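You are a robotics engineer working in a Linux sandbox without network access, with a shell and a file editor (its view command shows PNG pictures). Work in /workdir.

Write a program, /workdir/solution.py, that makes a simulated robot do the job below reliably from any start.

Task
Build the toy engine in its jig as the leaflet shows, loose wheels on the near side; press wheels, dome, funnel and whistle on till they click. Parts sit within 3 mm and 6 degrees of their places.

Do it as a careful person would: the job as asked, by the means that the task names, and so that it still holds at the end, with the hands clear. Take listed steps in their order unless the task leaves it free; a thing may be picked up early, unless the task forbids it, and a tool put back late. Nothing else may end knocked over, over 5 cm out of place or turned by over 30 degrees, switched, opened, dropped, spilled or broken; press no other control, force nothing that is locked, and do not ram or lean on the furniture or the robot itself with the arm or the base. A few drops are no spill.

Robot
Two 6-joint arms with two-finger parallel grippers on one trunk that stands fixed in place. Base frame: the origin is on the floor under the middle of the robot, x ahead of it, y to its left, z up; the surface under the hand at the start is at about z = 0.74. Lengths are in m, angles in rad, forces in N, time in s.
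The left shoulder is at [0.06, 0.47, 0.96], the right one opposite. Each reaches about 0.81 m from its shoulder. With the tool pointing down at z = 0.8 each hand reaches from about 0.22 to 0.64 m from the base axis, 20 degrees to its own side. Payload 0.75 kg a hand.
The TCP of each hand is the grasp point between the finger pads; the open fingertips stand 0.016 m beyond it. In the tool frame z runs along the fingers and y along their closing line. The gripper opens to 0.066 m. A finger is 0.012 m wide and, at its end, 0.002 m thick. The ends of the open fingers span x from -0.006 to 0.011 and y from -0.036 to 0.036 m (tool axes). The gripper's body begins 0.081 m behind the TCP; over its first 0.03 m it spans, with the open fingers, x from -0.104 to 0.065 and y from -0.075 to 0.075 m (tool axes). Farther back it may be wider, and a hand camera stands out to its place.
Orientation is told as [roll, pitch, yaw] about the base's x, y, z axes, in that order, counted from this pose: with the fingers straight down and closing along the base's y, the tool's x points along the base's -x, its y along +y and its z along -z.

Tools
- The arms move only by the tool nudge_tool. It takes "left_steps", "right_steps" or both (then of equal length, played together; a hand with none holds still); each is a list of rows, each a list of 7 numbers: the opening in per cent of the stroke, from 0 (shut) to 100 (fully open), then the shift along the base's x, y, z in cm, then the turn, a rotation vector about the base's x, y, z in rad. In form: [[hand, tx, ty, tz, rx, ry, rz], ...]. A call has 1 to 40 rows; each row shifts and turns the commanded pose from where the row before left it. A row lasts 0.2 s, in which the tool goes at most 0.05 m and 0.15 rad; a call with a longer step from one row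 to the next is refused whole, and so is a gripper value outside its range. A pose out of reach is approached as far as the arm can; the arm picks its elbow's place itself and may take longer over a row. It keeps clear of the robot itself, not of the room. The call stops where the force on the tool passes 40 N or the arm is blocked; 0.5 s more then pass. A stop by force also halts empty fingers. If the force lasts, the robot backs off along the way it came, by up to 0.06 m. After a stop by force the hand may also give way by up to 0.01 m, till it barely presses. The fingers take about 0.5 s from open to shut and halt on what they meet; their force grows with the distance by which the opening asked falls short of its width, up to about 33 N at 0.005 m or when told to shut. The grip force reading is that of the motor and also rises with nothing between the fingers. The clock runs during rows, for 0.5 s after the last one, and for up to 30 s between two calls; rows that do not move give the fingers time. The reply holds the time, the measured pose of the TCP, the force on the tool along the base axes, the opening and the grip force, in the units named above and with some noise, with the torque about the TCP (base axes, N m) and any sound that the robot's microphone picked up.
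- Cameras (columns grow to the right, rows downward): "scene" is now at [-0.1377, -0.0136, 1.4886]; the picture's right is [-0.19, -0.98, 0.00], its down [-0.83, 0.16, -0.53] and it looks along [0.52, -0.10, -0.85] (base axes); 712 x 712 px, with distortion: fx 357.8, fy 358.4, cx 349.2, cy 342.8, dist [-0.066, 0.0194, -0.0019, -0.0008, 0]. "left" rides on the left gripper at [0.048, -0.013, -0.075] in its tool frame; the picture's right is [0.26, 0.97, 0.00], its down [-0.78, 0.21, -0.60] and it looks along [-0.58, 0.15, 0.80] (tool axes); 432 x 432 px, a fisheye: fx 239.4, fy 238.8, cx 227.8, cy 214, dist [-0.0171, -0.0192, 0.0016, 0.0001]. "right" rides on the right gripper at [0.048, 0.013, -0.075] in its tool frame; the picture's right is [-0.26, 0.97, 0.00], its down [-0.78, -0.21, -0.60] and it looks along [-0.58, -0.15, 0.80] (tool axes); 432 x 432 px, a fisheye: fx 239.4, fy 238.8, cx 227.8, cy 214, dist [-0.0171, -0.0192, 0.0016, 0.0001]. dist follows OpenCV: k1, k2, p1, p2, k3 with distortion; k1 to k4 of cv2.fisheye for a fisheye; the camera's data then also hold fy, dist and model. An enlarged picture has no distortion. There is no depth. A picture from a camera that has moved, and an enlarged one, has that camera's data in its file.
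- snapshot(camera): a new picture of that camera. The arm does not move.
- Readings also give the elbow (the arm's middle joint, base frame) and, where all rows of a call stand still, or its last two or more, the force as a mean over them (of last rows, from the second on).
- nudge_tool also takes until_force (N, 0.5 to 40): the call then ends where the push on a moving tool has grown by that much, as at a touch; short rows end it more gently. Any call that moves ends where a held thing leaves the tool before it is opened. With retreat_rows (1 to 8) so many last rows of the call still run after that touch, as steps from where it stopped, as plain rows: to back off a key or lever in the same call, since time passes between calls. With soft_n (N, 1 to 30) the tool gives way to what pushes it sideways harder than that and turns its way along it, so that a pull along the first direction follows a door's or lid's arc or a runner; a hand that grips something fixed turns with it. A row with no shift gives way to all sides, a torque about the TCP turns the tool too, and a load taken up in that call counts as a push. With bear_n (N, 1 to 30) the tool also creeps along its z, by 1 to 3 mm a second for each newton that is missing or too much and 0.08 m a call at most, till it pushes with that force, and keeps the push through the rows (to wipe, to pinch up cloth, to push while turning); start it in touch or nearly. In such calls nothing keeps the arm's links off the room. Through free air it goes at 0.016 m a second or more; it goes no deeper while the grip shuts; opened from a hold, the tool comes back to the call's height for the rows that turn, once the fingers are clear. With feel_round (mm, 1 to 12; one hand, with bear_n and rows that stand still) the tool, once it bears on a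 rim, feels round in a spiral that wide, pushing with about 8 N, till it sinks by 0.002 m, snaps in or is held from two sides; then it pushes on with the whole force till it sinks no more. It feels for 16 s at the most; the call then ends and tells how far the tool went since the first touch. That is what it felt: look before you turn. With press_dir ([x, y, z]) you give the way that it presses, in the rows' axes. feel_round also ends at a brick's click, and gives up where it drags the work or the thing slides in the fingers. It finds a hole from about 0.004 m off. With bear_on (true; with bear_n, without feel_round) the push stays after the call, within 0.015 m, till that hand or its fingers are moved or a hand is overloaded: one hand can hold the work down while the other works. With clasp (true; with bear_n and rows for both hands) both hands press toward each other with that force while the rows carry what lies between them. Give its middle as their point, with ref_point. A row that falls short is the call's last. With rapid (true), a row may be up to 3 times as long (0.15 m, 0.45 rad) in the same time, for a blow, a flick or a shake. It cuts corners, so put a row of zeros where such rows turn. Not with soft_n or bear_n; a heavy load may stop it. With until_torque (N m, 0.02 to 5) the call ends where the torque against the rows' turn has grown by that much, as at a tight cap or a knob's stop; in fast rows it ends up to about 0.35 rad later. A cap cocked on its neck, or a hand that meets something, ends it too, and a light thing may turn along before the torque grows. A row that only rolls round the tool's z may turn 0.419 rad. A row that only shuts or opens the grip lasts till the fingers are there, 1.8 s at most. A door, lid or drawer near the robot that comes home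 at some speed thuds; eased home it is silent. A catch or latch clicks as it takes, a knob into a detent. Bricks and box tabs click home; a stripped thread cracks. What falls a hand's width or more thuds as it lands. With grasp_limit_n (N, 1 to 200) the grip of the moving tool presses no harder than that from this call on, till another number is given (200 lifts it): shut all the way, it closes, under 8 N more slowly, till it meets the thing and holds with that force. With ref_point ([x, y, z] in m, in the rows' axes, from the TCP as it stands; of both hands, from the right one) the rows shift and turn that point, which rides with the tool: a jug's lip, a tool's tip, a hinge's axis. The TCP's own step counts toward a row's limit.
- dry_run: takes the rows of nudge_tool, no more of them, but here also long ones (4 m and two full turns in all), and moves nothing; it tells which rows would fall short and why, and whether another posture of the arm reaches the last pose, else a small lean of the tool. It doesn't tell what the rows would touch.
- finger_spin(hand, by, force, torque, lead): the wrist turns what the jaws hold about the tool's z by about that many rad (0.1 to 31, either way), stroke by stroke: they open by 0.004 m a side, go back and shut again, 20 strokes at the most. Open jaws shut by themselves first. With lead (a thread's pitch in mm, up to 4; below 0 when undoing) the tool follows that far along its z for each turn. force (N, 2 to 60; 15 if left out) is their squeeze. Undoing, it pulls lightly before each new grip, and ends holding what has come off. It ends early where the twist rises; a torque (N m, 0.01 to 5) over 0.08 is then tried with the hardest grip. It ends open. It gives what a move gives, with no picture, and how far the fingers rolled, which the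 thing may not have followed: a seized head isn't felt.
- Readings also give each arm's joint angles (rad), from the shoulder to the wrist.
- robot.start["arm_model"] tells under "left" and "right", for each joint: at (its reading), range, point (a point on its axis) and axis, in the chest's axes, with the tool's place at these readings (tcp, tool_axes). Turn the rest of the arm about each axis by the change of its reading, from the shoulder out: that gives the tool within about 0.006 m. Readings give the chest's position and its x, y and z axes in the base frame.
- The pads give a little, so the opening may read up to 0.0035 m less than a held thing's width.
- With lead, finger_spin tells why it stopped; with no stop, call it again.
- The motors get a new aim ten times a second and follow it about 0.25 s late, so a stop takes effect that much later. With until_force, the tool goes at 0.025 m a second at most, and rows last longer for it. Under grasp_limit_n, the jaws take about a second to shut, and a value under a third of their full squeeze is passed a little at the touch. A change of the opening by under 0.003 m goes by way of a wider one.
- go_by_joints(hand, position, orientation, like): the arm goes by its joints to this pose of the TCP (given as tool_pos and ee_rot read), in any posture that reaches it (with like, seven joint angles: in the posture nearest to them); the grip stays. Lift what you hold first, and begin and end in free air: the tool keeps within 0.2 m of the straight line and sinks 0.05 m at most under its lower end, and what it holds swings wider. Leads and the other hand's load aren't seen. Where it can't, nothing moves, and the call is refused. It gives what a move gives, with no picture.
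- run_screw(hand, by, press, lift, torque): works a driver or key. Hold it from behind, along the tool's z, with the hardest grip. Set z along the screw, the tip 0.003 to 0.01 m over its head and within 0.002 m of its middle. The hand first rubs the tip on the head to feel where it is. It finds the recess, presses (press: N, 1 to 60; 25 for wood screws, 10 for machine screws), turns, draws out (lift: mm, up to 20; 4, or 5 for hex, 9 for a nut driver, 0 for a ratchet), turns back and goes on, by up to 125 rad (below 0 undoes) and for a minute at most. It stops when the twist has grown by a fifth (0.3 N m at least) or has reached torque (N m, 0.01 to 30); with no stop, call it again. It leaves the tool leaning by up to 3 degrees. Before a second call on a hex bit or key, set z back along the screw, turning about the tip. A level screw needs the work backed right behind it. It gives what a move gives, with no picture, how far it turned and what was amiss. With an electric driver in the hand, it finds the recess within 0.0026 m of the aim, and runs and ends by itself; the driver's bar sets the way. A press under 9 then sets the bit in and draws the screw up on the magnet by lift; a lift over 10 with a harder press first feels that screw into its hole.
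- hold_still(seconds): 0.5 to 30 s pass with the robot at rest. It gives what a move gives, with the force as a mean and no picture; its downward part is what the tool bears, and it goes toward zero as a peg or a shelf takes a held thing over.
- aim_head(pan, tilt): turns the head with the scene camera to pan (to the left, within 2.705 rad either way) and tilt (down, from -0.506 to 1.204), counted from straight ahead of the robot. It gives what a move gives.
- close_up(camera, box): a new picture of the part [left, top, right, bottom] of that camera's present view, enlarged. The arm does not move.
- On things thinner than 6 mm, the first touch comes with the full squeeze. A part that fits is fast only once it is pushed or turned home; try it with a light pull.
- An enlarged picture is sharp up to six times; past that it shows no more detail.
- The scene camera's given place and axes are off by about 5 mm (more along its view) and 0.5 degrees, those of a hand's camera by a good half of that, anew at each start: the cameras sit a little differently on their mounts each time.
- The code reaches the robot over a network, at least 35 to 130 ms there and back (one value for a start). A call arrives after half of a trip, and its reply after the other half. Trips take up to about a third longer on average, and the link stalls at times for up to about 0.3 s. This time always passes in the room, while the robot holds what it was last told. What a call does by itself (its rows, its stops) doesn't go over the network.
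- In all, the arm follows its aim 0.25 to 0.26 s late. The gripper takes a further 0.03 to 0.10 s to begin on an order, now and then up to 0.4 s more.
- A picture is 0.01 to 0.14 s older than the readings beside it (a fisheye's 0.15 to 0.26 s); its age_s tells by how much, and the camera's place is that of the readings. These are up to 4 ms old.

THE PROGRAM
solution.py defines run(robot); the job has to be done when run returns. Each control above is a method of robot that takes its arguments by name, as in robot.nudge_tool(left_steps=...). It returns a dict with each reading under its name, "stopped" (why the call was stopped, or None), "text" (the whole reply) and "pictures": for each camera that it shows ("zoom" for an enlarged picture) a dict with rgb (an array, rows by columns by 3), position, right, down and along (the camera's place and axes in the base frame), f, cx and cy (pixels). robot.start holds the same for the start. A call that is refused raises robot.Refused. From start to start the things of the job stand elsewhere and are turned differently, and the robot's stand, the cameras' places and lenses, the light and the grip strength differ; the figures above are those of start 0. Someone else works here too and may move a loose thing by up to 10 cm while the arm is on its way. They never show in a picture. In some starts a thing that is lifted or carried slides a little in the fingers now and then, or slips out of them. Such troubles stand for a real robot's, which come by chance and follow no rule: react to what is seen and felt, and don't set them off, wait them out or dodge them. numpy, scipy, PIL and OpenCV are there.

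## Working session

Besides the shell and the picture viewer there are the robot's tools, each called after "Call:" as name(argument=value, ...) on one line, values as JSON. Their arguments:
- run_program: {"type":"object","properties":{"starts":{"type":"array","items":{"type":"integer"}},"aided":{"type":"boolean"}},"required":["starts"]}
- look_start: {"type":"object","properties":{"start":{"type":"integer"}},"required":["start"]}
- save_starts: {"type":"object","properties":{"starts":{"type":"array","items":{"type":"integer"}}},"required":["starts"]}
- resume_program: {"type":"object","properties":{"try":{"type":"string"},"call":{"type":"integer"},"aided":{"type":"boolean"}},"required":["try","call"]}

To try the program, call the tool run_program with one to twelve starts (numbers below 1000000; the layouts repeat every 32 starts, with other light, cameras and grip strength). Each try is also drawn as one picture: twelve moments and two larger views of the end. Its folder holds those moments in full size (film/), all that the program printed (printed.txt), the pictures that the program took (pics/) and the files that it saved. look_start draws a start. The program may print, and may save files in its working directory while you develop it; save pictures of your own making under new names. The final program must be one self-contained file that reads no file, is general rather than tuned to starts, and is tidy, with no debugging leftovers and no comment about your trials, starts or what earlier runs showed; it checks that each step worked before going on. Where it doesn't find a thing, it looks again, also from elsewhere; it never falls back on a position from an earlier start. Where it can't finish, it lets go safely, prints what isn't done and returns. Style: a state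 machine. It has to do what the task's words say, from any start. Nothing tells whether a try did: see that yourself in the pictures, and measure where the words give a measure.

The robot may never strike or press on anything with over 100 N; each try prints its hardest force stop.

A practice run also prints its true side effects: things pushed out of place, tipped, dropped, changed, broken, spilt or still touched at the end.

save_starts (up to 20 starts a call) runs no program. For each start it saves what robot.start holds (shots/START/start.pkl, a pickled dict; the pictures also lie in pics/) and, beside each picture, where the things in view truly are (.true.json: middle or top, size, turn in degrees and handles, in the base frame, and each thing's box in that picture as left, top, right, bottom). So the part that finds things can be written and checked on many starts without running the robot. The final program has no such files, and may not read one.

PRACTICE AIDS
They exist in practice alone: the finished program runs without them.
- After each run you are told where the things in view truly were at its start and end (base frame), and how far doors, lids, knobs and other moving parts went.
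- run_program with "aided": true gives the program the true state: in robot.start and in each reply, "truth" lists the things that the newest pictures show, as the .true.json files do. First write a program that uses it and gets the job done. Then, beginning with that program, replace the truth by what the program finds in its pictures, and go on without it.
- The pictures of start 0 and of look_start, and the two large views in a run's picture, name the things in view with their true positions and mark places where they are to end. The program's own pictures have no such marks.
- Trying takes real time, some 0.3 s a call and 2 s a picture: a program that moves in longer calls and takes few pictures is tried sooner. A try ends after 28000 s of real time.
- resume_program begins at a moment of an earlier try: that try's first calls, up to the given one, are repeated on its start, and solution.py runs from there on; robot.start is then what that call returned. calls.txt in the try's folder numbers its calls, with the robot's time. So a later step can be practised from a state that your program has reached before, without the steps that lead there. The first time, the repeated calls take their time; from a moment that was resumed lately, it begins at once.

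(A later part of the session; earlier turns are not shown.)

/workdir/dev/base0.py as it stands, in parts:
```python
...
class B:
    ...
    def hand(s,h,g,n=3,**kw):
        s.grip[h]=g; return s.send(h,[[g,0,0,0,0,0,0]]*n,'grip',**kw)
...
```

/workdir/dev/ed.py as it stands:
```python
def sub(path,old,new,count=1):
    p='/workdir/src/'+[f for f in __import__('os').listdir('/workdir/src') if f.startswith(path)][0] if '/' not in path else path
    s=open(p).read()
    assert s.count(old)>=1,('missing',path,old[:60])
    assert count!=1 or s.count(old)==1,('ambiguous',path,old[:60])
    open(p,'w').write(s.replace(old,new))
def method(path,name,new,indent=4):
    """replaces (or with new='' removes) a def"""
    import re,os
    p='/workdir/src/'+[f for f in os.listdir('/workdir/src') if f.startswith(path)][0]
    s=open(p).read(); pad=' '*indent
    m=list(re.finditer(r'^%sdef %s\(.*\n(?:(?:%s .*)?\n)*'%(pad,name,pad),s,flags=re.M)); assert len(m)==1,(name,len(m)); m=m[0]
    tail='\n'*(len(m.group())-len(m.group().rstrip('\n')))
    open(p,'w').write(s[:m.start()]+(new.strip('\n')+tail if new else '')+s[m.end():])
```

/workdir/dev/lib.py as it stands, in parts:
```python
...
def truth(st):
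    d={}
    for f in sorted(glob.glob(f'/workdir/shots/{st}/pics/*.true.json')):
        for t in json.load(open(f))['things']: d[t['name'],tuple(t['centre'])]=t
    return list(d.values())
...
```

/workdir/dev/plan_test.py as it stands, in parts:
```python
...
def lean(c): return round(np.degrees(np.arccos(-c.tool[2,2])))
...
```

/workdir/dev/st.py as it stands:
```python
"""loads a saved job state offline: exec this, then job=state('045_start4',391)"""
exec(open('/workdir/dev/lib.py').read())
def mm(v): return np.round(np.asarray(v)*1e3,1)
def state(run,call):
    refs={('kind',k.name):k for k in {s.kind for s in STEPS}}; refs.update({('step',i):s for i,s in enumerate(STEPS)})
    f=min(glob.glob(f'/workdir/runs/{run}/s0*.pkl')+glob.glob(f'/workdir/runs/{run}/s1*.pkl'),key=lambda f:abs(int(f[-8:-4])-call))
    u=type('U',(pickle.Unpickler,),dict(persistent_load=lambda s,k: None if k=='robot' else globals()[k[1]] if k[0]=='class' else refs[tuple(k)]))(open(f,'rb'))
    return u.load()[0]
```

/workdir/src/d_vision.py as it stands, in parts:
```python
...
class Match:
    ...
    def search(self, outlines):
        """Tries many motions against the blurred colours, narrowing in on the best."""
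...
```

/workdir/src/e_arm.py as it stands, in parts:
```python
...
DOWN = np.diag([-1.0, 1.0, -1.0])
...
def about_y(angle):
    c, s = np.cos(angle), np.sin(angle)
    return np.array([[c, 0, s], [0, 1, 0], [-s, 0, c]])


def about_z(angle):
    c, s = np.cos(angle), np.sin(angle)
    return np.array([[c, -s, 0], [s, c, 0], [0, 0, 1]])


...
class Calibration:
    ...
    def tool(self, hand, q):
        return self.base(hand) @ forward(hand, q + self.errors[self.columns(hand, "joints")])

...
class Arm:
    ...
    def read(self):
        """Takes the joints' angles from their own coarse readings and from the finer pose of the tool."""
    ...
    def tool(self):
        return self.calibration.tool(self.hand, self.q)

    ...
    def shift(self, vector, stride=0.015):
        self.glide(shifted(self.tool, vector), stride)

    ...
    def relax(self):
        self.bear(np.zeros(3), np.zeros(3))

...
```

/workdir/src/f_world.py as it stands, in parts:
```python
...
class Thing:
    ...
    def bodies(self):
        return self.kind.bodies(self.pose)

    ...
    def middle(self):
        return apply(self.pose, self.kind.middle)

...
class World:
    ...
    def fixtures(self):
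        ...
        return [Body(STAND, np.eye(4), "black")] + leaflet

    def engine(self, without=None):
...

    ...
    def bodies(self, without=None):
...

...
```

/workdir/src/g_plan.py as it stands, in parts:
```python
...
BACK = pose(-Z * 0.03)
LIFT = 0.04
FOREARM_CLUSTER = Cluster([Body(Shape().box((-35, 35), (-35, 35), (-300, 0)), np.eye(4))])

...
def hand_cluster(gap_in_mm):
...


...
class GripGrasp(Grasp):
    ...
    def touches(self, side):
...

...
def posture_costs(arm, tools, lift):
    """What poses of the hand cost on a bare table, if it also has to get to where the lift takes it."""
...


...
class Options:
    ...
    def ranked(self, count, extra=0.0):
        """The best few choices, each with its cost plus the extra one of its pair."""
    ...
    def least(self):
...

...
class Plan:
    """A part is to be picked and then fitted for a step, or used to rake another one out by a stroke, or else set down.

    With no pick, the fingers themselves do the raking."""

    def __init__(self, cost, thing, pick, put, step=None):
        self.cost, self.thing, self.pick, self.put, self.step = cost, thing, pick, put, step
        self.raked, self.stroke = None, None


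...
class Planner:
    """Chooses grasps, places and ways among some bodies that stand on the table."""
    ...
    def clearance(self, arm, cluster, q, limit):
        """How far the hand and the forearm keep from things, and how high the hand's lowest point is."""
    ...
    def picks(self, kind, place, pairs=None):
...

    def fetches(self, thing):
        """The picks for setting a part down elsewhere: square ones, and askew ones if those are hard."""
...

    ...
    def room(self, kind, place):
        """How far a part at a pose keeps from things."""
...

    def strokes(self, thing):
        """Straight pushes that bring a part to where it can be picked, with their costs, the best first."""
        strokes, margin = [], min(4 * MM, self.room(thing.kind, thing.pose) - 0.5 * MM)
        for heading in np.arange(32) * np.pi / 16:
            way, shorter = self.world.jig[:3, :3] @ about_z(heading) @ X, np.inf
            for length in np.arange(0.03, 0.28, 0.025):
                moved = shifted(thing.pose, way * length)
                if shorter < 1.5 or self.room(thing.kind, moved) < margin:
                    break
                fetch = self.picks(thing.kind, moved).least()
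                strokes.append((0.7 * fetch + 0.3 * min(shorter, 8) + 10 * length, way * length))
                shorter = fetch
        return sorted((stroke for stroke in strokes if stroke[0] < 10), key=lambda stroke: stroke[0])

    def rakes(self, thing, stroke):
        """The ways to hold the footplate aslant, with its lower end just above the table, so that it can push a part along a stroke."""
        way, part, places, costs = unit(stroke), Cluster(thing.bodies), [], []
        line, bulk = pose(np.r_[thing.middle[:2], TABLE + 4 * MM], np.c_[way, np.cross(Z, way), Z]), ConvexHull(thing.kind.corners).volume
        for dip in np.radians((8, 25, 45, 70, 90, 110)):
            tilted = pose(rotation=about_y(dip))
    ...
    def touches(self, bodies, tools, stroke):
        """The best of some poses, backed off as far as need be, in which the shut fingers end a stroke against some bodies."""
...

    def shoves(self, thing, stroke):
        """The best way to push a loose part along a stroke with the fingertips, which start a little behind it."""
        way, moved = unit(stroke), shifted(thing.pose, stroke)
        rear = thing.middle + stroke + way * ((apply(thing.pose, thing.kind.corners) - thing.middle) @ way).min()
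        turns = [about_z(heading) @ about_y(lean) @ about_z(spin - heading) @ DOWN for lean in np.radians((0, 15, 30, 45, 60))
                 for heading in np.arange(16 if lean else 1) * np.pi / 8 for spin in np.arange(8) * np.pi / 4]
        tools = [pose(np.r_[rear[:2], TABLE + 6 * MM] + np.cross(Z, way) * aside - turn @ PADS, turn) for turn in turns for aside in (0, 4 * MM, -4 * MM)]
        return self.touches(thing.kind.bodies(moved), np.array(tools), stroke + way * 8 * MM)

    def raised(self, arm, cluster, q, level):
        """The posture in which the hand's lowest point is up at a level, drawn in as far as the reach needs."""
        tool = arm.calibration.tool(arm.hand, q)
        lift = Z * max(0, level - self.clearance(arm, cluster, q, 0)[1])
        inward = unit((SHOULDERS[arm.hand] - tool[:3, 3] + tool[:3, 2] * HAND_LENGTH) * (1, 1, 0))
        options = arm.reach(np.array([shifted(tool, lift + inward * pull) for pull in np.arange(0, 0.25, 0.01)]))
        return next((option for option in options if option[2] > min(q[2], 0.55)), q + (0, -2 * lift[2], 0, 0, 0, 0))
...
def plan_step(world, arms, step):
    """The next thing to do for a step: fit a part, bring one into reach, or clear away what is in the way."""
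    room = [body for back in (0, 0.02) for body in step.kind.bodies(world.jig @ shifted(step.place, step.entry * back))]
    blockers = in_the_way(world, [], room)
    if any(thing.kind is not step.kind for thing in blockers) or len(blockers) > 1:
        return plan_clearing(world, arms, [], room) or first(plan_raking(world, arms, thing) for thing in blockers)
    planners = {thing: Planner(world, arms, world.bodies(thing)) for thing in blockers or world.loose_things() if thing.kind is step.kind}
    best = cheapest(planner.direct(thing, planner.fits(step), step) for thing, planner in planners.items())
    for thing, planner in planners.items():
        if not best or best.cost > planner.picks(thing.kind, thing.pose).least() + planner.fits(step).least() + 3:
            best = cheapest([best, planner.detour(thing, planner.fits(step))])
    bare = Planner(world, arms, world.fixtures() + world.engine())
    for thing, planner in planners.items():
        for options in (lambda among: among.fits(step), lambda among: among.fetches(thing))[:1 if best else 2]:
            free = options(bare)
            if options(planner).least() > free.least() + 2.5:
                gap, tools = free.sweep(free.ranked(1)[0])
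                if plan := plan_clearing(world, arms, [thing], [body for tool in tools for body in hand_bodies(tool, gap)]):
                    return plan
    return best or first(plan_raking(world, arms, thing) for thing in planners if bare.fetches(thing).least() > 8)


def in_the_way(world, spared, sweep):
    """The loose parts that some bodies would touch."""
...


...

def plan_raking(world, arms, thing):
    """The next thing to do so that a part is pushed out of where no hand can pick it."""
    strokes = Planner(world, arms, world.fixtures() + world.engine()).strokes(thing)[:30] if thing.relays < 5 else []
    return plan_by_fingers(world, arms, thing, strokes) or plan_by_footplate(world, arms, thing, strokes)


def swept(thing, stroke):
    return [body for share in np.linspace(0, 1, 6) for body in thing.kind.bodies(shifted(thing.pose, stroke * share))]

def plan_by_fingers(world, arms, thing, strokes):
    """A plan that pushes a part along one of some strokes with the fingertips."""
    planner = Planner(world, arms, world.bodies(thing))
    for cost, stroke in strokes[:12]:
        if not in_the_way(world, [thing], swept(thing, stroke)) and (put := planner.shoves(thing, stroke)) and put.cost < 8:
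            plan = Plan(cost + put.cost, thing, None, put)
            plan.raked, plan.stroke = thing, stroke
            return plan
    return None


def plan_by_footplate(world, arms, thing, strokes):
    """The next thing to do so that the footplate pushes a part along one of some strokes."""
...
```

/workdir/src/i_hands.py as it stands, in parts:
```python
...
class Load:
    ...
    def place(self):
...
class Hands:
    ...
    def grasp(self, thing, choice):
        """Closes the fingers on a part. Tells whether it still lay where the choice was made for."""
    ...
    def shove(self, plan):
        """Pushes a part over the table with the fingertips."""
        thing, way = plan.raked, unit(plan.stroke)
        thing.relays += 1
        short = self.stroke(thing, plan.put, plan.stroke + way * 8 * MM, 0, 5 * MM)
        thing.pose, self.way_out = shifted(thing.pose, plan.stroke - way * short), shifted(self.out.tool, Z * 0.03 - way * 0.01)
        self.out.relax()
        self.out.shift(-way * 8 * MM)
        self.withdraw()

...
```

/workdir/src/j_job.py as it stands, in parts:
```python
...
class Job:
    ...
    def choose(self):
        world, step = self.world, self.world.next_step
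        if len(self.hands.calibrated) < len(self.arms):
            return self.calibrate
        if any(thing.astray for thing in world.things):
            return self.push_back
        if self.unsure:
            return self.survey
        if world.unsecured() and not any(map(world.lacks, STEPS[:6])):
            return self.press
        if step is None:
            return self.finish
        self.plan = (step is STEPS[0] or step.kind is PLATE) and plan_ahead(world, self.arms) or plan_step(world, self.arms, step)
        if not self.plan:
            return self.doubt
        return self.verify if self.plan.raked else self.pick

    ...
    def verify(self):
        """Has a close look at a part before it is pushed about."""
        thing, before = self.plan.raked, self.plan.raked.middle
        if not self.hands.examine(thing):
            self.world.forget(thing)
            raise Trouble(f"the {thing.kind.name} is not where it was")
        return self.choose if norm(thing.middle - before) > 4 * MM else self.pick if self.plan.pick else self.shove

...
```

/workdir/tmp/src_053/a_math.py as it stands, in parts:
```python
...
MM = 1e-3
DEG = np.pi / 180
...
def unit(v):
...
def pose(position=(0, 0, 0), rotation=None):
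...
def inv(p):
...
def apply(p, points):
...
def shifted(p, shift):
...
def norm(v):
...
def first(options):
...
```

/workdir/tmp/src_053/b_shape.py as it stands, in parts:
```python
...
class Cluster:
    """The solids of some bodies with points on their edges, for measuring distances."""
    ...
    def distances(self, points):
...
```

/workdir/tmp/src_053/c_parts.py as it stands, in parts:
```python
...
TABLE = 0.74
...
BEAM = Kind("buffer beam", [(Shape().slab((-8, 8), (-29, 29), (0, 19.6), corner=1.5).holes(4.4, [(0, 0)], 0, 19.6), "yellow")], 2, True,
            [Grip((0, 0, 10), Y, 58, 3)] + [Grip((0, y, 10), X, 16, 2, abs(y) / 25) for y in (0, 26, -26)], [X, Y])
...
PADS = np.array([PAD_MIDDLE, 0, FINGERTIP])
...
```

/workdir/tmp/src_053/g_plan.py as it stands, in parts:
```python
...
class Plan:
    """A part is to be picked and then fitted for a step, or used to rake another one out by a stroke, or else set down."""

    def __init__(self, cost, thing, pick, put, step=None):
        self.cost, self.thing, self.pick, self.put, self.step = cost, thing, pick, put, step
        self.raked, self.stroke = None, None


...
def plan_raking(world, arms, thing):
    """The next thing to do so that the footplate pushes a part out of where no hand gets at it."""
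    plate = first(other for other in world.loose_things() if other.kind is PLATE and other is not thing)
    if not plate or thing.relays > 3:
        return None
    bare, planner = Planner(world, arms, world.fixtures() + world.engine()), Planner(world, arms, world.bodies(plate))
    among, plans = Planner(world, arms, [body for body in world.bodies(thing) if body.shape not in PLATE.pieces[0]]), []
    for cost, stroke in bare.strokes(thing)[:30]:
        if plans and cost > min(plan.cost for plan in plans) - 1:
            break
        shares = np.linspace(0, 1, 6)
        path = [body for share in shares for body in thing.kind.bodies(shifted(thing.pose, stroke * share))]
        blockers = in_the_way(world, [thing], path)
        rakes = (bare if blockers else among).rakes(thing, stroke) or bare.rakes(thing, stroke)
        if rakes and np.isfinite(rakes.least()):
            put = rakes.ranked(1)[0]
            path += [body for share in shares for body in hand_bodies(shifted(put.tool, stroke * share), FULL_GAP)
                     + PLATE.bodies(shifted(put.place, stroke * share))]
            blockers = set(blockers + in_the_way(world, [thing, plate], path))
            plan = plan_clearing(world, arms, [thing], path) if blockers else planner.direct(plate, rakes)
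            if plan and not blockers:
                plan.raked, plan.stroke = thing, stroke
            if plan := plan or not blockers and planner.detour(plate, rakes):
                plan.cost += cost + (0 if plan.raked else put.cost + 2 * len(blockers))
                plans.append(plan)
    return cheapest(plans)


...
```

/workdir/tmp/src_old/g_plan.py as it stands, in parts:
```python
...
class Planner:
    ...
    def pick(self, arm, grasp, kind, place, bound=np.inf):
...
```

```bash
cd /workdir; cat > tmp/t8.py <<'EOF'
exec(open('/workdir/dev/st.py').read())
exec(open('/workdir/dev/plan_test.py').read().split("if __name__")[0])
job=state('053_start8',97); w=job.world
t=[t for t in w.things if t.kind is BEAM and norm(t.middle[:2]-(.46,0))<.03][0]
print(mm(apply(inv(w.jig),t.middle)),(inv(w.jig)@t.pose)[:3,:3],w.jig[:3,:3])
pl=Planner(w,job.arms,w.bodies(t))
turns=[(lean,heading,spin,about_z(heading*DEG) @ about_y(lean*DEG) @ about_z((spin - heading)*DEG) @ DOWN) for lean in (0,15,30,45,60,68) for heading in np.arange(0,360,15) for spin in np.arange(0,360,30)]
for p in ((33,72,8),(33,72,15),(33,4,8),(33,4,15),(31,38,21),(31,60,21),(31,15,21),(40,-40,8)):
    tools=np.array([pose(apply(w.jig,np.array(p)*MM)-T[3]@PADS,T[3]) for T in turns]); out=[]
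    for arm in job.arms:
        c=posture_costs(arm,tools,Z*.03)
        r=[(round(pl.obstacles.clearance(hand_cluster(0),tools[k],.01)*1e3,1),round(c[k],1),arm.hand[0],)+turns[k][:3] for k in np.flatnonzero(np.isfinite(c))]
        out+=sorted(r,reverse=True)[:2]
    print(p,[tuple(x if isinstance(x,str) else float(x) for x in o) for o in out])
EOF
python3 tmp/t8.py
```

```text
[27.  38.2  9.8] [[ 1.   -0.04  0.  ]
 [ 0.04  1.    0.  ]
 [-0.    0.    1.  ]] [[ 1.  0.  0.]
 [-0.  1.  0.]
 [ 0.  0.  1.]]
(33, 72, 8) [(-0.8, 2.1, 'l', 45.0, 60.0, 240.0), (-1.4, 1.2, 'l', 30.0, 60.0, 60.0), (-8.4, 2.7, 'r', 15.0, 270.0, 180.0), (-8.7, 1.8, 'r', 15.0, 255.0, 90.0)]
(33, 72, 15) [(3.1, 1.4, 'l', 30.0, 60.0, 330.0), (1.9, 1.3, 'l', 30.0, 60.0, 270.0), (-3.6, 1.6, 'r', 30.0, 285.0, 0.0), (-4.0, 1.6, 'r', 30.0, 285.0, 60.0)]
(33, 4, 8) [(-9.3, 1.0, 'l', 30.0, 90.0, 270.0), (-9.3, 0.8, 'l', 30.0, 165.0, 180.0), (-1.6, 1.8, 'r', 15.0, 315.0, 330.0), (-1.9, 1.4, 'r', 15.0, 315.0, 180.0)]
(33, 4, 15) [(-6.1, 2.3, 'l', 45.0, 75.0, 60.0), (-6.9, 0.9, 'l', 30.0, 90.0, 0.0), (6.4, 3.4, 'r', 30.0, 315.0, 180.0), (2.2, 0.5, 'r', 30.0, 300.0, 30.0)]
(31, 38, 21) [(-1.6, 1.0, 'l', 45.0, 75.0, 330.0), (-2.2, 1.0, 'l', 45.0, 75.0, 0.0), (3.4, 2.4, 'r', 45.0, 300.0, 300.0), (3.0, 3.6, 'r', 15.0, 300.0, 0.0)]
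(31, 60, 21) [(4.4, 2.6, 'l', 45.0, 60.0, 270.0), (4.0, 2.2, 'l', 45.0, 60.0, 90.0), (-0.2, 0.7, 'r', 30.0, 285.0, 0.0), (-2.3, 1.3, 'r', 15.0, 270.0, 0.0)]
(31, 15, 21) [(-3.5, 2.5, 'l', 30.0, 75.0, 30.0), (-3.6, 1.3, 'l', 45.0, 75.0, 60.0), (5.0, 1.3, 'r', 45.0, 300.0, 30.0), (2.0, 2.8, 'r', 15.0, 315.0, 330.0)]
(40, -40, 8) [(-13.2, 3.0, 'l', 30.0, 135.0, 150.0), (-14.8, 2.3, 'l', 45.0, 120.0, 300.0), (8.5, 0.9, 'r', 30.0, 315.0, 330.0), (8.4, 2.1, 'r', 15.0, 345.0, 180.0)]
```

```bash
cd /workdir; cat > tmp/t8.py <<'EOF'
exec(open('/workdir/dev/st.py').read())
exec(open('/workdir/dev/plan_test.py').read().split("if __name__")[0])
job=state('053_start8',97); w=job.world
t=[t for t in w.things if t.kind is BEAM and norm(t.middle[:2]-(.46,0))<.03][0]
print([ (x['name'],x['centre'],x.get('yaw')) for x in truth(8) if 'beam' in x['name'] or 'jig' in x['name'] or 'chassis' in x['name']])
pl=Planner(w,job.arms,w.bodies(t))
for x in (28.5,32,36):
  for y in (38,10,-10,-30,-45,-55):
    t.pose=w.jig@pose(np.array([x,y,0])*MM); f=pl.fetches(t).ranked(1)
    print(x,y,round(pl.picks(BEAM,t.pose).least(),1),[(c.arm.hand[0],lean(c),round(c.cost,1),c.grasp.width,c.tool[:3,2]) for c in f])
EOF
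python3 tmp/t8.py
```

```text
[('yellow buffer beam', [0.578, 0.09, 0.75], -24.0)]
28.5 38 inf []
28.5 10 inf []
28.5 -10 inf []
28.5 -30 inf []
28.5 -45 inf [('r', 20, np.float64(5.0), 0.058, array([-0.34,  0.05, -0.94]))]
28.5 -55 inf []
32 38 inf []
32 10 inf []
32 -10 inf []
32 -30 inf []
32 -45 inf [('r', 15, np.float64(4.0), 0.058, array([-0.26,  0.  , -0.97]))]
32 -55 inf []
36 38 inf []
36 10 inf []
36 -10 inf [('r', 13, np.float64(4.7), 0.058, array([-0.19,  0.1 , -0.98]))]
36 -30 4.3 [('r', 12, np.float64(4.3), 0.058, array([-0.21,  0.  , -0.98]))]
36 -45 2.4 [('r', 12, np.float64(2.4), 0.058, array([-0.21,  0.  , -0.98]))]
36 -55 inf [('r', 23, np.float64(5.2), 0.058, array([-0.36,  0.13, -0.92]))]
```

```bash
cd /workdir; cat > tmp/e.py <<'EOF'
import sys; sys.path.insert(0,'/workdir/dev')
from ed import *
method('g','shoves','''
    def shoves(self, thing, stroke):
        """The best way to push a loose part along a stroke with the fingertips, which start a little behind it; as near its middle as can be."""
        way, moved = unit(stroke), thing.kind.bodies(shifted(thing.pose, stroke))
        middle = np.r_[(thing.middle + stroke)[:2], TABLE + min(0.014, 1.4 * (thing.middle[2] - TABLE))]
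        turns = [about_z(heading) @ about_y(lean) @ about_z(spin - heading) @ DOWN for lean in np.radians((0, 15, 30, 45, 60))
                 for heading in np.arange(24 if lean else 1) * np.pi / 12 for spin in np.arange(8) * np.pi / 4]
        for aside in sorted(np.arange(-36, 37, 3) * MM, key=abs):
            line = middle + np.cross(Z, way) * aside + way * np.arange(-0.13, 0.03, MM)[:, None]
            if (inside := Cluster(moved).distances(line) < -1.5 * MM).any():
                tools = np.array([pose(line[inside.argmax()] - way * 3 * MM - turn @ PADS, turn) for turn in turns])
                if (choice := self.touches(moved, tools, stroke + way * RUN_UP)) and choice.cost < 8:
                    return choice
        return None
''')
sub('g','LIFT = 0.04\n','LIFT, RUN_UP = 0.04, 0.004\n')
sub('i','plan.stroke + way * 8 * MM, 0, 5 * MM)','plan.stroke + way * RUN_UP, 0, 5 * MM)')
sub('i','''shifted(self.out.tool, Z * 0.03 - way * 0.01)
        self.out.relax()
        self.out.shift(-way * 8 * MM)
''','''shifted(self.out.tool, Z * 0.03 - way * RUN_UP)
        self.out.relax()
        self.out.shift(-way * RUN_UP)
''')
method('g','plan_raking','''
def plan_raking(world, arms, thing):
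    """The next thing to do so that a part is pushed out of where no hand can pick it; first by the fingers if it lies by the jig."""
    bare = Planner(world, arms, world.fixtures() + world.engine())
    strokes, means = bare.strokes(thing)[:30] if thing.relays < 6 else [], [plan_by_footplate, plan_by_fingers]
    return first(plan(world, arms, thing, strokes) for plan in (means if bare.room(thing.kind, thing.pose) > 0.012 else means[::-1]))
''',indent=0)
method('g','plan_by_fingers','''
def plan_by_fingers(world, arms, thing, strokes):
    """A plan that pushes a part along one of some strokes with the fingertips, all the way or else a part of it."""
    planner, whole = Planner(world, arms, world.bodies(thing)), [stroke for _, stroke in strokes]
    outward = sorted(whole, key=lambda stroke: -planner.room(thing.kind, shifted(thing.pose, unit(stroke) * 0.01)))
    for stroke in whole[:6] + [unit(stroke) * 0.025 for stroke in outward]:
        if not in_the_way(world, [thing], swept(thing, stroke)) and (put := planner.shoves(thing, stroke)):
            plan = Plan(put.cost, thing, None, put)
            plan.raked, plan.stroke = thing, stroke
            return plan
    return None
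''',indent=0)
EOF
python3 tmp/e.py; cat > tmp/t8.py <<'EOF'
exec(open('/workdir/dev/st.py').read())
exec(open('/workdir/dev/plan_test.py').read().split("if __name__")[0])
for call in (97,170):
    job=state('053_start8',call); w=job.world
    t=[t for t in w.things if t.kind is BEAM and norm(t.middle[:2]-(.46,0))<.03][0]
    t0=time.time()
    st=Planner(w,job.arms,w.fixtures()+w.engine()).strokes(t)[:30]; p=plan_by_fingers(w,job.arms,t,st)
    print(mm(apply(inv(w.jig),t.middle)),p and (mm(p.stroke),p.put.arm.hand,lean(p.put),round(p.cost,1),'from',mm(apply(inv(w.jig)@p.put.tool,PADS)-p.stroke)),'%.0fs'%(time.time()-t0))
EOF
python3 tmp/t8.py
```

```text
[27.  38.2  9.8] None 105s
[30.6 64.1  9.8] None 90s
```

```bash
cd /workdir; cat > tmp/t8.py <<'EOF'
exec(open('/workdir/dev/st.py').read())
exec(open('/workdir/dev/plan_test.py').read().split("if __name__")[0])
job=state('053_start8',97); w=job.world
t=[t for t in w.things if t.kind is BEAM and norm(t.middle[:2]-(.46,0))<.03][0]
pl=Planner(w,job.arms,w.bodies(t))
turns=[(lean,heading,spin,about_z(heading*DEG) @ about_y(lean*DEG) @ about_z((spin - heading)*DEG) @ DOWN) for lean in (15,22,30,37,45,60) for heading in np.arange(0,360,10) for spin in np.arange(0,360,30)]
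part=Cluster(t.bodies)
for p,s in (((33,4,14),(12,20,0)),((35,4,14),(12,20,0)),((35,5,17),(12,20,0)),((31,72,14),(12,-20,0)),((31,72,17),(12,-20,0))):
    s=np.array(s)*MM
    tools=np.array([pose(apply(w.jig,np.array(p)*MM)-T[3]@PADS,T[3]) for T in turns]); out=[]
    for arm in job.arms:
        c=posture_costs(arm,pose(s)@tools,Z*.03-s)
        r=[(round(pl.obstacles.clearance(hand_cluster(0),tools[k],.01)*1e3,1),round(part.clearance(hand_cluster(0),tools[k],.01)*1e3,1),round(c[k],1),arm.hand[0],)+turns[k][:3] for k in np.flatnonzero(np.isfinite(c))]
        out+=sorted(r,reverse=True)[:3]
    print(p,[tuple(x if isinstance(x,str) else float(x) for x in o) for o in out if o[0]>-2])
EOF
python3 tmp/t8.py
```

```text
(33, 4, 14) [(0.5, 2.4, 2.8, 'r', 37.0, 300.0, 330.0), (0.2, 3.8, 2.2, 'r', 30.0, 300.0, 180.0), (-1.7, 3.4, 2.1, 'r', 22.0, 300.0, 180.0)]
(35, 4, 14) [(2.1, 4.3, 2.4, 'r', 30.0, 300.0, 180.0), (0.3, 3.5, 2.4, 'r', 22.0, 300.0, 180.0), (-0.6, 2.3, 2.5, 'r', 37.0, 300.0, 150.0)]
(35, 5, 17) [(4.4, 3.0, 3.3, 'r', 30.0, 300.0, 30.0), (2.3, 3.2, 2.4, 'r', 30.0, 300.0, 180.0), (0.7, 2.8, 2.5, 'r', 22.0, 300.0, 180.0)]
(31, 72, 14) []
(31, 72, 17) [(1.7, 3.3, 1.6, 'l', 30.0, 70.0, 0.0), (-1.0, 3.3, 0.5, 'l', 30.0, 80.0, 0.0), (-1.1, 1.8, 1.2, 'l', 37.0, 70.0, 30.0), (-0.6, -0.8, 2.1, 'r', 30.0, 290.0, 0.0)]
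```

```bash
cd /workdir; cat > tmp/e.py <<'EOF'
import sys,re; sys.path.insert(0,'/workdir/dev')
from ed import *
def old(f,name,indent=4):
    s=open('/workdir/tmp/src_053/'+f).read(); pad=' '*indent
    return re.search(r'^%sdef %s\(.*\n(?:(?:%s .*)?\n)*'%(pad,name,pad),s,flags=re.M).group()
for n in ('touches','shoves'): method('g',n,'')
for n in ('swept','plan_by_fingers','plan_by_footplate'): method('g',n,'',indent=0)
method('g','pokes',old('g_plan.py','pokes'))
method('g','plan_raking',old('g_plan.py','plan_raking',0),indent=0)
sub('g','thing.relays > 3:\n        return None','thing.relays > 4:\n        return None')
sub('g','LIFT, RUN_UP = 0.04, 0.004\n','LIFT = 0.04\n')
sub('g','''or else set down.

    With no pick, the fingers themselves do the raking."""''','''or else set down."""''')
for n in ('stroke','shove'): method('i',n,'')
method('i','poke',old('i_hands.py','poke'))
method('j','shove','')
sub('j','else self.pick if self.plan.pick else self.shove','else self.pick')
method('g','strokes','''
    def strokes(self, thing):
        """Straight pushes that bring a part to where it can be picked, even if it strays a little, with their costs; the best first."""
        room, lengths = self.room(thing.kind, thing.pose), np.arange(0.03, 0.28, 0.025)
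        ways = [self.world.jig[:3, :3] @ about_z(heading) @ X for heading in np.arange(32) * np.pi / 16]
        fetches, free = np.full((len(ways), len(lengths)), 12.0), np.zeros((len(ways), len(lengths)), bool)
        for i, way in enumerate(ways):
            for k, moved in enumerate(shifted(thing.pose, way * length) for length in lengths):
                if self.room(thing.kind, moved) < min(4 * MM, room - 1.5 * MM):
                    break
                free[i, k], fetches[i, k] = True, min(self.picks(thing.kind, moved).least(), 9)
        strokes = []
        for i, k in np.argwhere(fetches < 8):
            strays = [j % len(ways) for j in range(i - 3, i + 4) if free[j % len(ways), 0] and (abs(j - i) < 2 or room < 6 * MM)]
            shorter = fetches[i, k - 1] if k else 8
            if shorter > 1.5:
                strokes.append((0.35 * (fetches[i, k] + fetches[strays, k].max()) + 0.3 * shorter + 10 * lengths[k], ways[i] * lengths[k]))
        return sorted(strokes, key=lambda stroke: stroke[0])
''')
EOF
python3 tmp/e.py; cat > tmp/t8.py <<'EOF'
exec(open('/workdir/dev/st.py').read())
exec(open('/workdir/dev/plan_test.py').read().split("if __name__")[0])
for call in map(int,sys.argv[1:]):
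    job=state('053_start8',call); w=job.world
    t=[t for t in w.things if t.kind is BEAM and norm(t.middle[:2]-(.46,0))<.03][0]
    t0=time.time()
    st=Planner(w,job.arms,w.fixtures()+w.engine()).strokes(t); print(mm(apply(inv(w.jig),t.middle)),(inv(w.jig)@t.pose)[0,1],'%.0fs'%(time.time()-t0),[(float(round(c,1)),mm(s[:2]).round().tolist()) for c,s in st[:12]])
    p=plan_raking(w,job.arms,t)
    print(p and (p.thing.kind.name,p.raked and mm(p.stroke),p.put.arm.hand,lean(p.pick),lean(p.put),round(p.pick.cost,1),round(p.put.cost,1),'dip %.0f'%np.degrees(np.arcsin(min(1,abs(p.put.place[2,0]))))),'%.0fs'%(time.time()-t0))
EOF
python3 tmp/t8.py 97 > tmp/a.txt & python3 tmp/t8.py 170; wait; cat tmp/a.txt
```

```text
[30.6 64.1  9.8] -0.15446424117594268 6s [(1.3, [45.0, 66.0]), (2.5, [40.0, -97.0]), (2.6, [30.0, -152.0]), (3.2, [46.0, 30.0]), (3.2, [39.0, 39.0]), (3.3, [51.0, 21.0]), (3.3, [31.0, 74.0]), (3.5, [54.0, 11.0]), (3.6, [55.0, -0.0]), (3.7, [54.0, -11.0]), (3.7, [44.0, -67.0]), (3.9, [46.0, -31.0])]
None 129s
[27.  38.2  9.8] -0.03510282971741021 7s [(1.6, [40.0, 97.0]), (1.7, [66.0, -45.0]), (1.8, [21.0, 103.0]), (2.1, [74.0, -31.0]), (2.2, [78.0, -16.0]), (2.7, [20.0, -103.0]), (3.4, [45.0, 66.0]), (3.5, [46.0, 30.0]), (3.5, [51.0, 21.0]), (3.6, [56.0, -57.0]), (3.7, [54.0, 11.0]), (3.7, [39.0, 39.0])]
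('footplate', array([ 20.8, 102.9,   0. ]), 'right', 24, 46, np.float64(0.4), np.float64(9.6), 'dip 70') 145s
Traceback (most recent call last):
  File "/workdir/tmp/e.py", line 6, in <module>
    for n in ('touches','shoves'): method('g',n,'')
                                   ~~~~~~^^^^^^^^^^
  File "/workdir/dev/ed.py", line 12, in method
    m=list(re.finditer(r'^%sdef %s\(.*\n(?:(?:%s .*)?\n)*'%(pad,name,pad),s,flags=re.M)); assert len(m)==1,(name,len(m)); m=m[0]
                                                                                                 ^^^^^^^^^
AssertionError: ('touches', 2)
```

```bash
cd /workdir; ls; ls src dev tmp | head -100; wc -l src/*; for f in src/*.py; do echo "== $f"; grep -n 'def \|^class ' $f | awk -F'def |class ' '{print $2}' | cut -d'(' -f1 | cut -d: -f1 | sort | uniq -d; done
```

```text
dev
pics
runs
shots
solution.py
src
start0
tmp
dev:
an5.py
an6.py
an7.py
ax.py
base0.py
bore.py
build.py
col.py
col2.py
col3.py
col4.py
dbg.py
det.py
det2.py
e1.py
e10.py
e11.py
e12.py
e13.py
e14.py
e15.py
e16.py
e17.py
e18.py
e19.py
e2.py
e20.py
e21.py
e3.py
e4.py
e5.py
e6.py
e7.py
e8.py
e9.py
ed.py
fitjig.py
fr.py
fr2.py
fr3.py
kin.py
kin2.py
kin3.py
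kin4.py
lib.py
log.sh
meas.py
mfing.py
mfing2.py
mfing3.py
mfing4.py
mjig.py
mk.py
mont.py
mparts.py
pinch.py
plan_test.py
reach.py
replay.py
rev.py
series.py
sk.py
st.py
stat.py
sum.sh
tip.py
x1.py
x2.py
x3.py
x4.py

src:
a_math.py
b_shape.py
c_parts.py
d_vision.py
e_arm.py
f_world.py
g_plan.py
h_eyes.py
i_hands.py
j_job.py

tmp:
Ts.pkl
a.jpg
a.txt
an.py
an2.py
b.jpg
b.txt
col.pkl
colc.pkl
e.py
fing.pkl
fing3.pkl
g168.png
g61.png
h_skills_old.py
    90 src/a_math.py
   160 src/b_shape.py
   190 src/c_parts.py
   288 src/d_vision.py
   321 src/e_arm.py
   217 src/f_world.py
   526 src/g_plan.py
   205 src/h_eyes.py
   480 src/i_hands.py
   167 src/j_job.py
  2644 total
== src/a_math.py
== src/b_shape.py
__init__
== src/c_parts.py
__init__
== src/d_vision.py
__init__
== src/e_arm.py
__init__
tool
== src/f_world.py
__init__
bodies
== src/g_plan.py
__init__
touches
== src/h_eyes.py
__init__
== src/i_hands.py
__init__
== src/j_job.py
run
```

```bash
cd /workdir; cat tmp/e.py; diff tmp/src_053/g_plan.py src/g_plan.py
```

```text
import sys,re; sys.path.insert(0,'/workdir/dev')
from ed import *
def old(f,name,indent=4):
    s=open('/workdir/tmp/src_053/'+f).read(); pad=' '*indent
    return re.search(r'^%sdef %s\(.*\n(?:(?:%s .*)?\n)*'%(pad,name,pad),s,flags=re.M).group()
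for n in ('touches','shoves'): method('g',n,'')
for n in ('swept','plan_by_fingers','plan_by_footplate'): method('g',n,'',indent=0)
method('g','pokes',old('g_plan.py','pokes'))
method('g','plan_raking',old('g_plan.py','plan_raking',0),indent=0)
sub('g','thing.relays > 3:\n        return None','thing.relays > 4:\n        return None')
sub('g','LIFT, RUN_UP = 0.04, 0.004\n','LIFT = 0.04\n')
sub('g','''or else set down.

    With no pick, the fingers themselves do the raking."""''','''or else set down."""''')
for n in ('stroke','shove'): method('i',n,'')
method('i','poke',old('i_hands.py','poke'))
method('j','shove','')
sub('j','else self.pick if self.plan.pick else self.shove','else self.pick')
method('g','strokes','''
    def strokes(self, thing):
        """Straight pushes that bring a part to where it can be picked, even if it strays a little, with their costs; the best first."""
        room, lengths = self.room(thing.kind, thing.pose), np.arange(0.03, 0.28, 0.025)
        ways = [self.world.jig[:3, :3] @ about_z(heading) @ X for heading in np.arange(32) * np.pi / 16]
        fetches, free = np.full((len(ways), len(lengths)), 12.0), np.zeros((len(ways), len(lengths)), bool)
        for i, way in enumerate(ways):
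            for k, moved in enumerate(shifted(thing.pose, way * length) for length in lengths):
                if self.room(thing.kind, moved) < min(4 * MM, room - 1.5 * MM):
                    break
                free[i, k], fetches[i, k] = True, min(self.picks(thing.kind, moved).least(), 9)
        strokes = []
        for i, k in np.argwhere(fetches < 8):
            strays = [j % len(ways) for j in range(i - 3, i + 4) if free[j % len(ways), 0] and (abs(j - i) < 2 or room < 6 * MM)]
            shorter = fetches[i, k - 1] if k else 8
            if shorter > 1.5:
                strokes.append((0.35 * (fetches[i, k] + fetches[strays, k].max()) + 0.3 * shorter + 10 * lengths[k], ways[i] * lengths[k]))
        return sorted(strokes, key=lambda stroke: stroke[0])
''')
6c6
< LIFT = 0.04
---
> LIFT, RUN_UP = 0.04, 0.004
182c182,184
<     """A part is to be picked and then fitted for a step, or used to rake another one out by a stroke, or else set down."""
---
>     """A part is to be picked and then fitted for a step, or used to rake another one out by a stroke, or else set down.
> 
>     With no pick, the fingers themselves do the raking."""
242c244,245
<         room = np.min([self.obstacles.distances(grid + Z * height) for height in (0.004, 0.11)], axis=0) - radius
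---
>         to_edge = grid[:, 0] - grid[0, 0] + 0.05
>         room = np.min([self.obstacles.distances(grid + Z * height) for height in (0.004, 0.11)] + [to_edge], axis=0) - radius
345,352c348,351
<     def pokes(self, thing, hub, radius, stroke):
<         """The best pose in which the shut fingers end a stroke against a part, with their tips at a radius above a hub."""
<         part, options, best = Cluster(thing.bodies), [], None
<         for arm, lean, tilt, quarter in itertools.product(self.arms, np.arange(-36, 37, 12) * DEG, np.arange(0, 37, 12) * DEG, range(4)):
<             leaning = self.world.jig[:3, :3] @ rot(X * lean)
<             turn = leaning @ rot(-Y * tilt) @ rot(Z * quarter * np.pi / 2) @ DOWN
<             tool = pose(hub + leaning[:, 2] * radius - turn @ PADS, turn)
<             options.append((posture_costs(arm, tool[None], Z * 0.03)[0], arm, tool))
---
>     def touches(self, bodies, tools, stroke):
>         """The best of some poses, backed off as far as need be, in which the shut fingers end a stroke against some bodies."""
>         part, best = Cluster(bodies), None
>         options = [(cost, arm, tool) for arm in self.arms for cost, tool in zip(posture_costs(arm, tools, Z * 0.03 - stroke), tools)]
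355a355,356
>             if self.obstacles.clearance(hand_cluster(0), shifted(tool, -stroke), 1 * MM) < 0:
>                 continue
357c358
<                      if part.clearance(hand_cluster(0), shifted(tool, -unit(stroke) * back), 0.01) > 0)
---
>                      if part.clearance(hand_cluster(0), shifted(tool, -unit(stroke) * back), 1 * MM) > 0)
360c361,362
<                 cost += (back / 0.005) ** 2 + self.crowding(arm, 0, [end, shifted(end, -stroke), shifted(end, Z * 0.03 - stroke)])
---
>                 way = [shifted(end, -stroke * share) for share in np.linspace(0, 1, 2 + int(norm(stroke) / 0.025))]
>                 cost += (back / 0.005) ** 2 + self.crowding(arm, 0, way + [shifted(way[-1], Z * 0.03)])
363a366,388
>     def pokes(self, thing, hub, radius, stroke):
>         """The best way to push a part on the engine along a stroke, with the fingertips at a radius above a hub."""
>         tools = []
>         for lean, tilt, quarter in itertools.product(np.arange(-36, 37, 12) * DEG, np.arange(0, 37, 12) * DEG, range(4)):
>             leaning = self.world.jig[:3, :3] @ rot(X * lean)
>             turn = leaning @ rot(-Y * tilt) @ rot(Z * quarter * np.pi / 2) @ DOWN
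>             tools.append(pose(hub + leaning[:, 2] * radius - turn @ PADS, turn))
>         return self.touches(thing.bodies, np.array(tools), stroke)
> 
>     def shoves(self, thing, stroke):
>         """The best way to push a loose part along a stroke with the fingertips, which start a little behind it; as near its middle as can be."""
>         way, moved = unit(stroke), thing.kind.bodies(shifted(thing.pose, stroke))
>         middle = np.r_[(thing.middle + stroke)[:2], TABLE + min(0.014, 1.4 * (thing.middle[2] - TABLE))]
>         turns = [about_z(heading) @ about_y(lean) @ about_z(spin - heading) @ DOWN for lean in np.radians((0, 15, 30, 45, 60))
>                  for heading in np.arange(24 if lean else 1) * np.pi / 12 for spin in np.arange(8) * np.pi / 4]
>         for aside in sorted(np.arange(-36, 37, 3) * MM, key=abs):
>             line = middle + np.cross(Z, way) * aside + way * np.arange(-0.13, 0.03, MM)[:, None]
>             if (inside := Cluster(moved).distances(line) < -1.5 * MM).any():
>                 tools = np.array([pose(line[inside.argmax()] - way * 3 * MM - turn @ PADS, turn) for turn in turns])
>                 if (choice := self.touches(moved, tools, stroke + way * RUN_UP)) and choice.cost < 8:
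>                     return choice
>         return None
> 
440c465,488
<     """The next thing to do so that the footplate pushes a part out of where no hand gets at it."""
---
>     """The next thing to do so that a part is pushed out of where no hand can pick it; first by the fingers if it lies by the jig."""
>     bare = Planner(world, arms, world.fixtures() + world.engine())
>     strokes, means = bare.strokes(thing)[:30] if thing.relays < 6 else [], [plan_by_footplate, plan_by_fingers]
>     return first(plan(world, arms, thing, strokes) for plan in (means if bare.room(thing.kind, thing.pose) > 0.012 else means[::-1]))
> 
> 
> def swept(thing, stroke):
>     return [body for share in np.linspace(0, 1, 6) for body in thing.kind.bodies(shifted(thing.pose, stroke * share))]
> 
> 
> def plan_by_fingers(world, arms, thing, strokes):
>     """A plan that pushes a part along one of some strokes with the fingertips, all the way or else a part of it."""
>     planner, whole = Planner(world, arms, world.bodies(thing)), [stroke for _, stroke in strokes]
>     outward = sorted(whole, key=lambda stroke: -planner.room(thing.kind, shifted(thing.pose, unit(stroke) * 0.01)))
>     for stroke in whole[:6] + [unit(stroke) * 0.025 for stroke in outward]:
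>         if not in_the_way(world, [thing], swept(thing, stroke)) and (put := planner.shoves(thing, stroke)):
>             plan = Plan(put.cost, thing, None, put)
>             plan.raked, plan.stroke = thing, stroke
>             return plan
>     return None
> 
> 
> def plan_by_footplate(world, arms, thing, strokes):
>     """The next thing to do so that the footplate pushes a part along one of some strokes."""
442c490
<     if not plate or thing.relays > 3:
---
>     if not plate:
446c494
<     for cost, stroke in bare.strokes(thing)[:30]:
---
>     for cost, stroke in strokes:
449,450c497
<         shares = np.linspace(0, 1, 6)
<         path = [body for share in shares for body in thing.kind.bodies(shifted(thing.pose, stroke * share))]
---
>         path = swept(thing, stroke)
455c502
<             path += [body for share in shares for body in hand_bodies(shifted(put.tool, stroke * share), FULL_GAP)
---
>             path += [body for share in np.linspace(0, 1, 6) for body in hand_bodies(shifted(put.tool, stroke * share), FULL_GAP)
```

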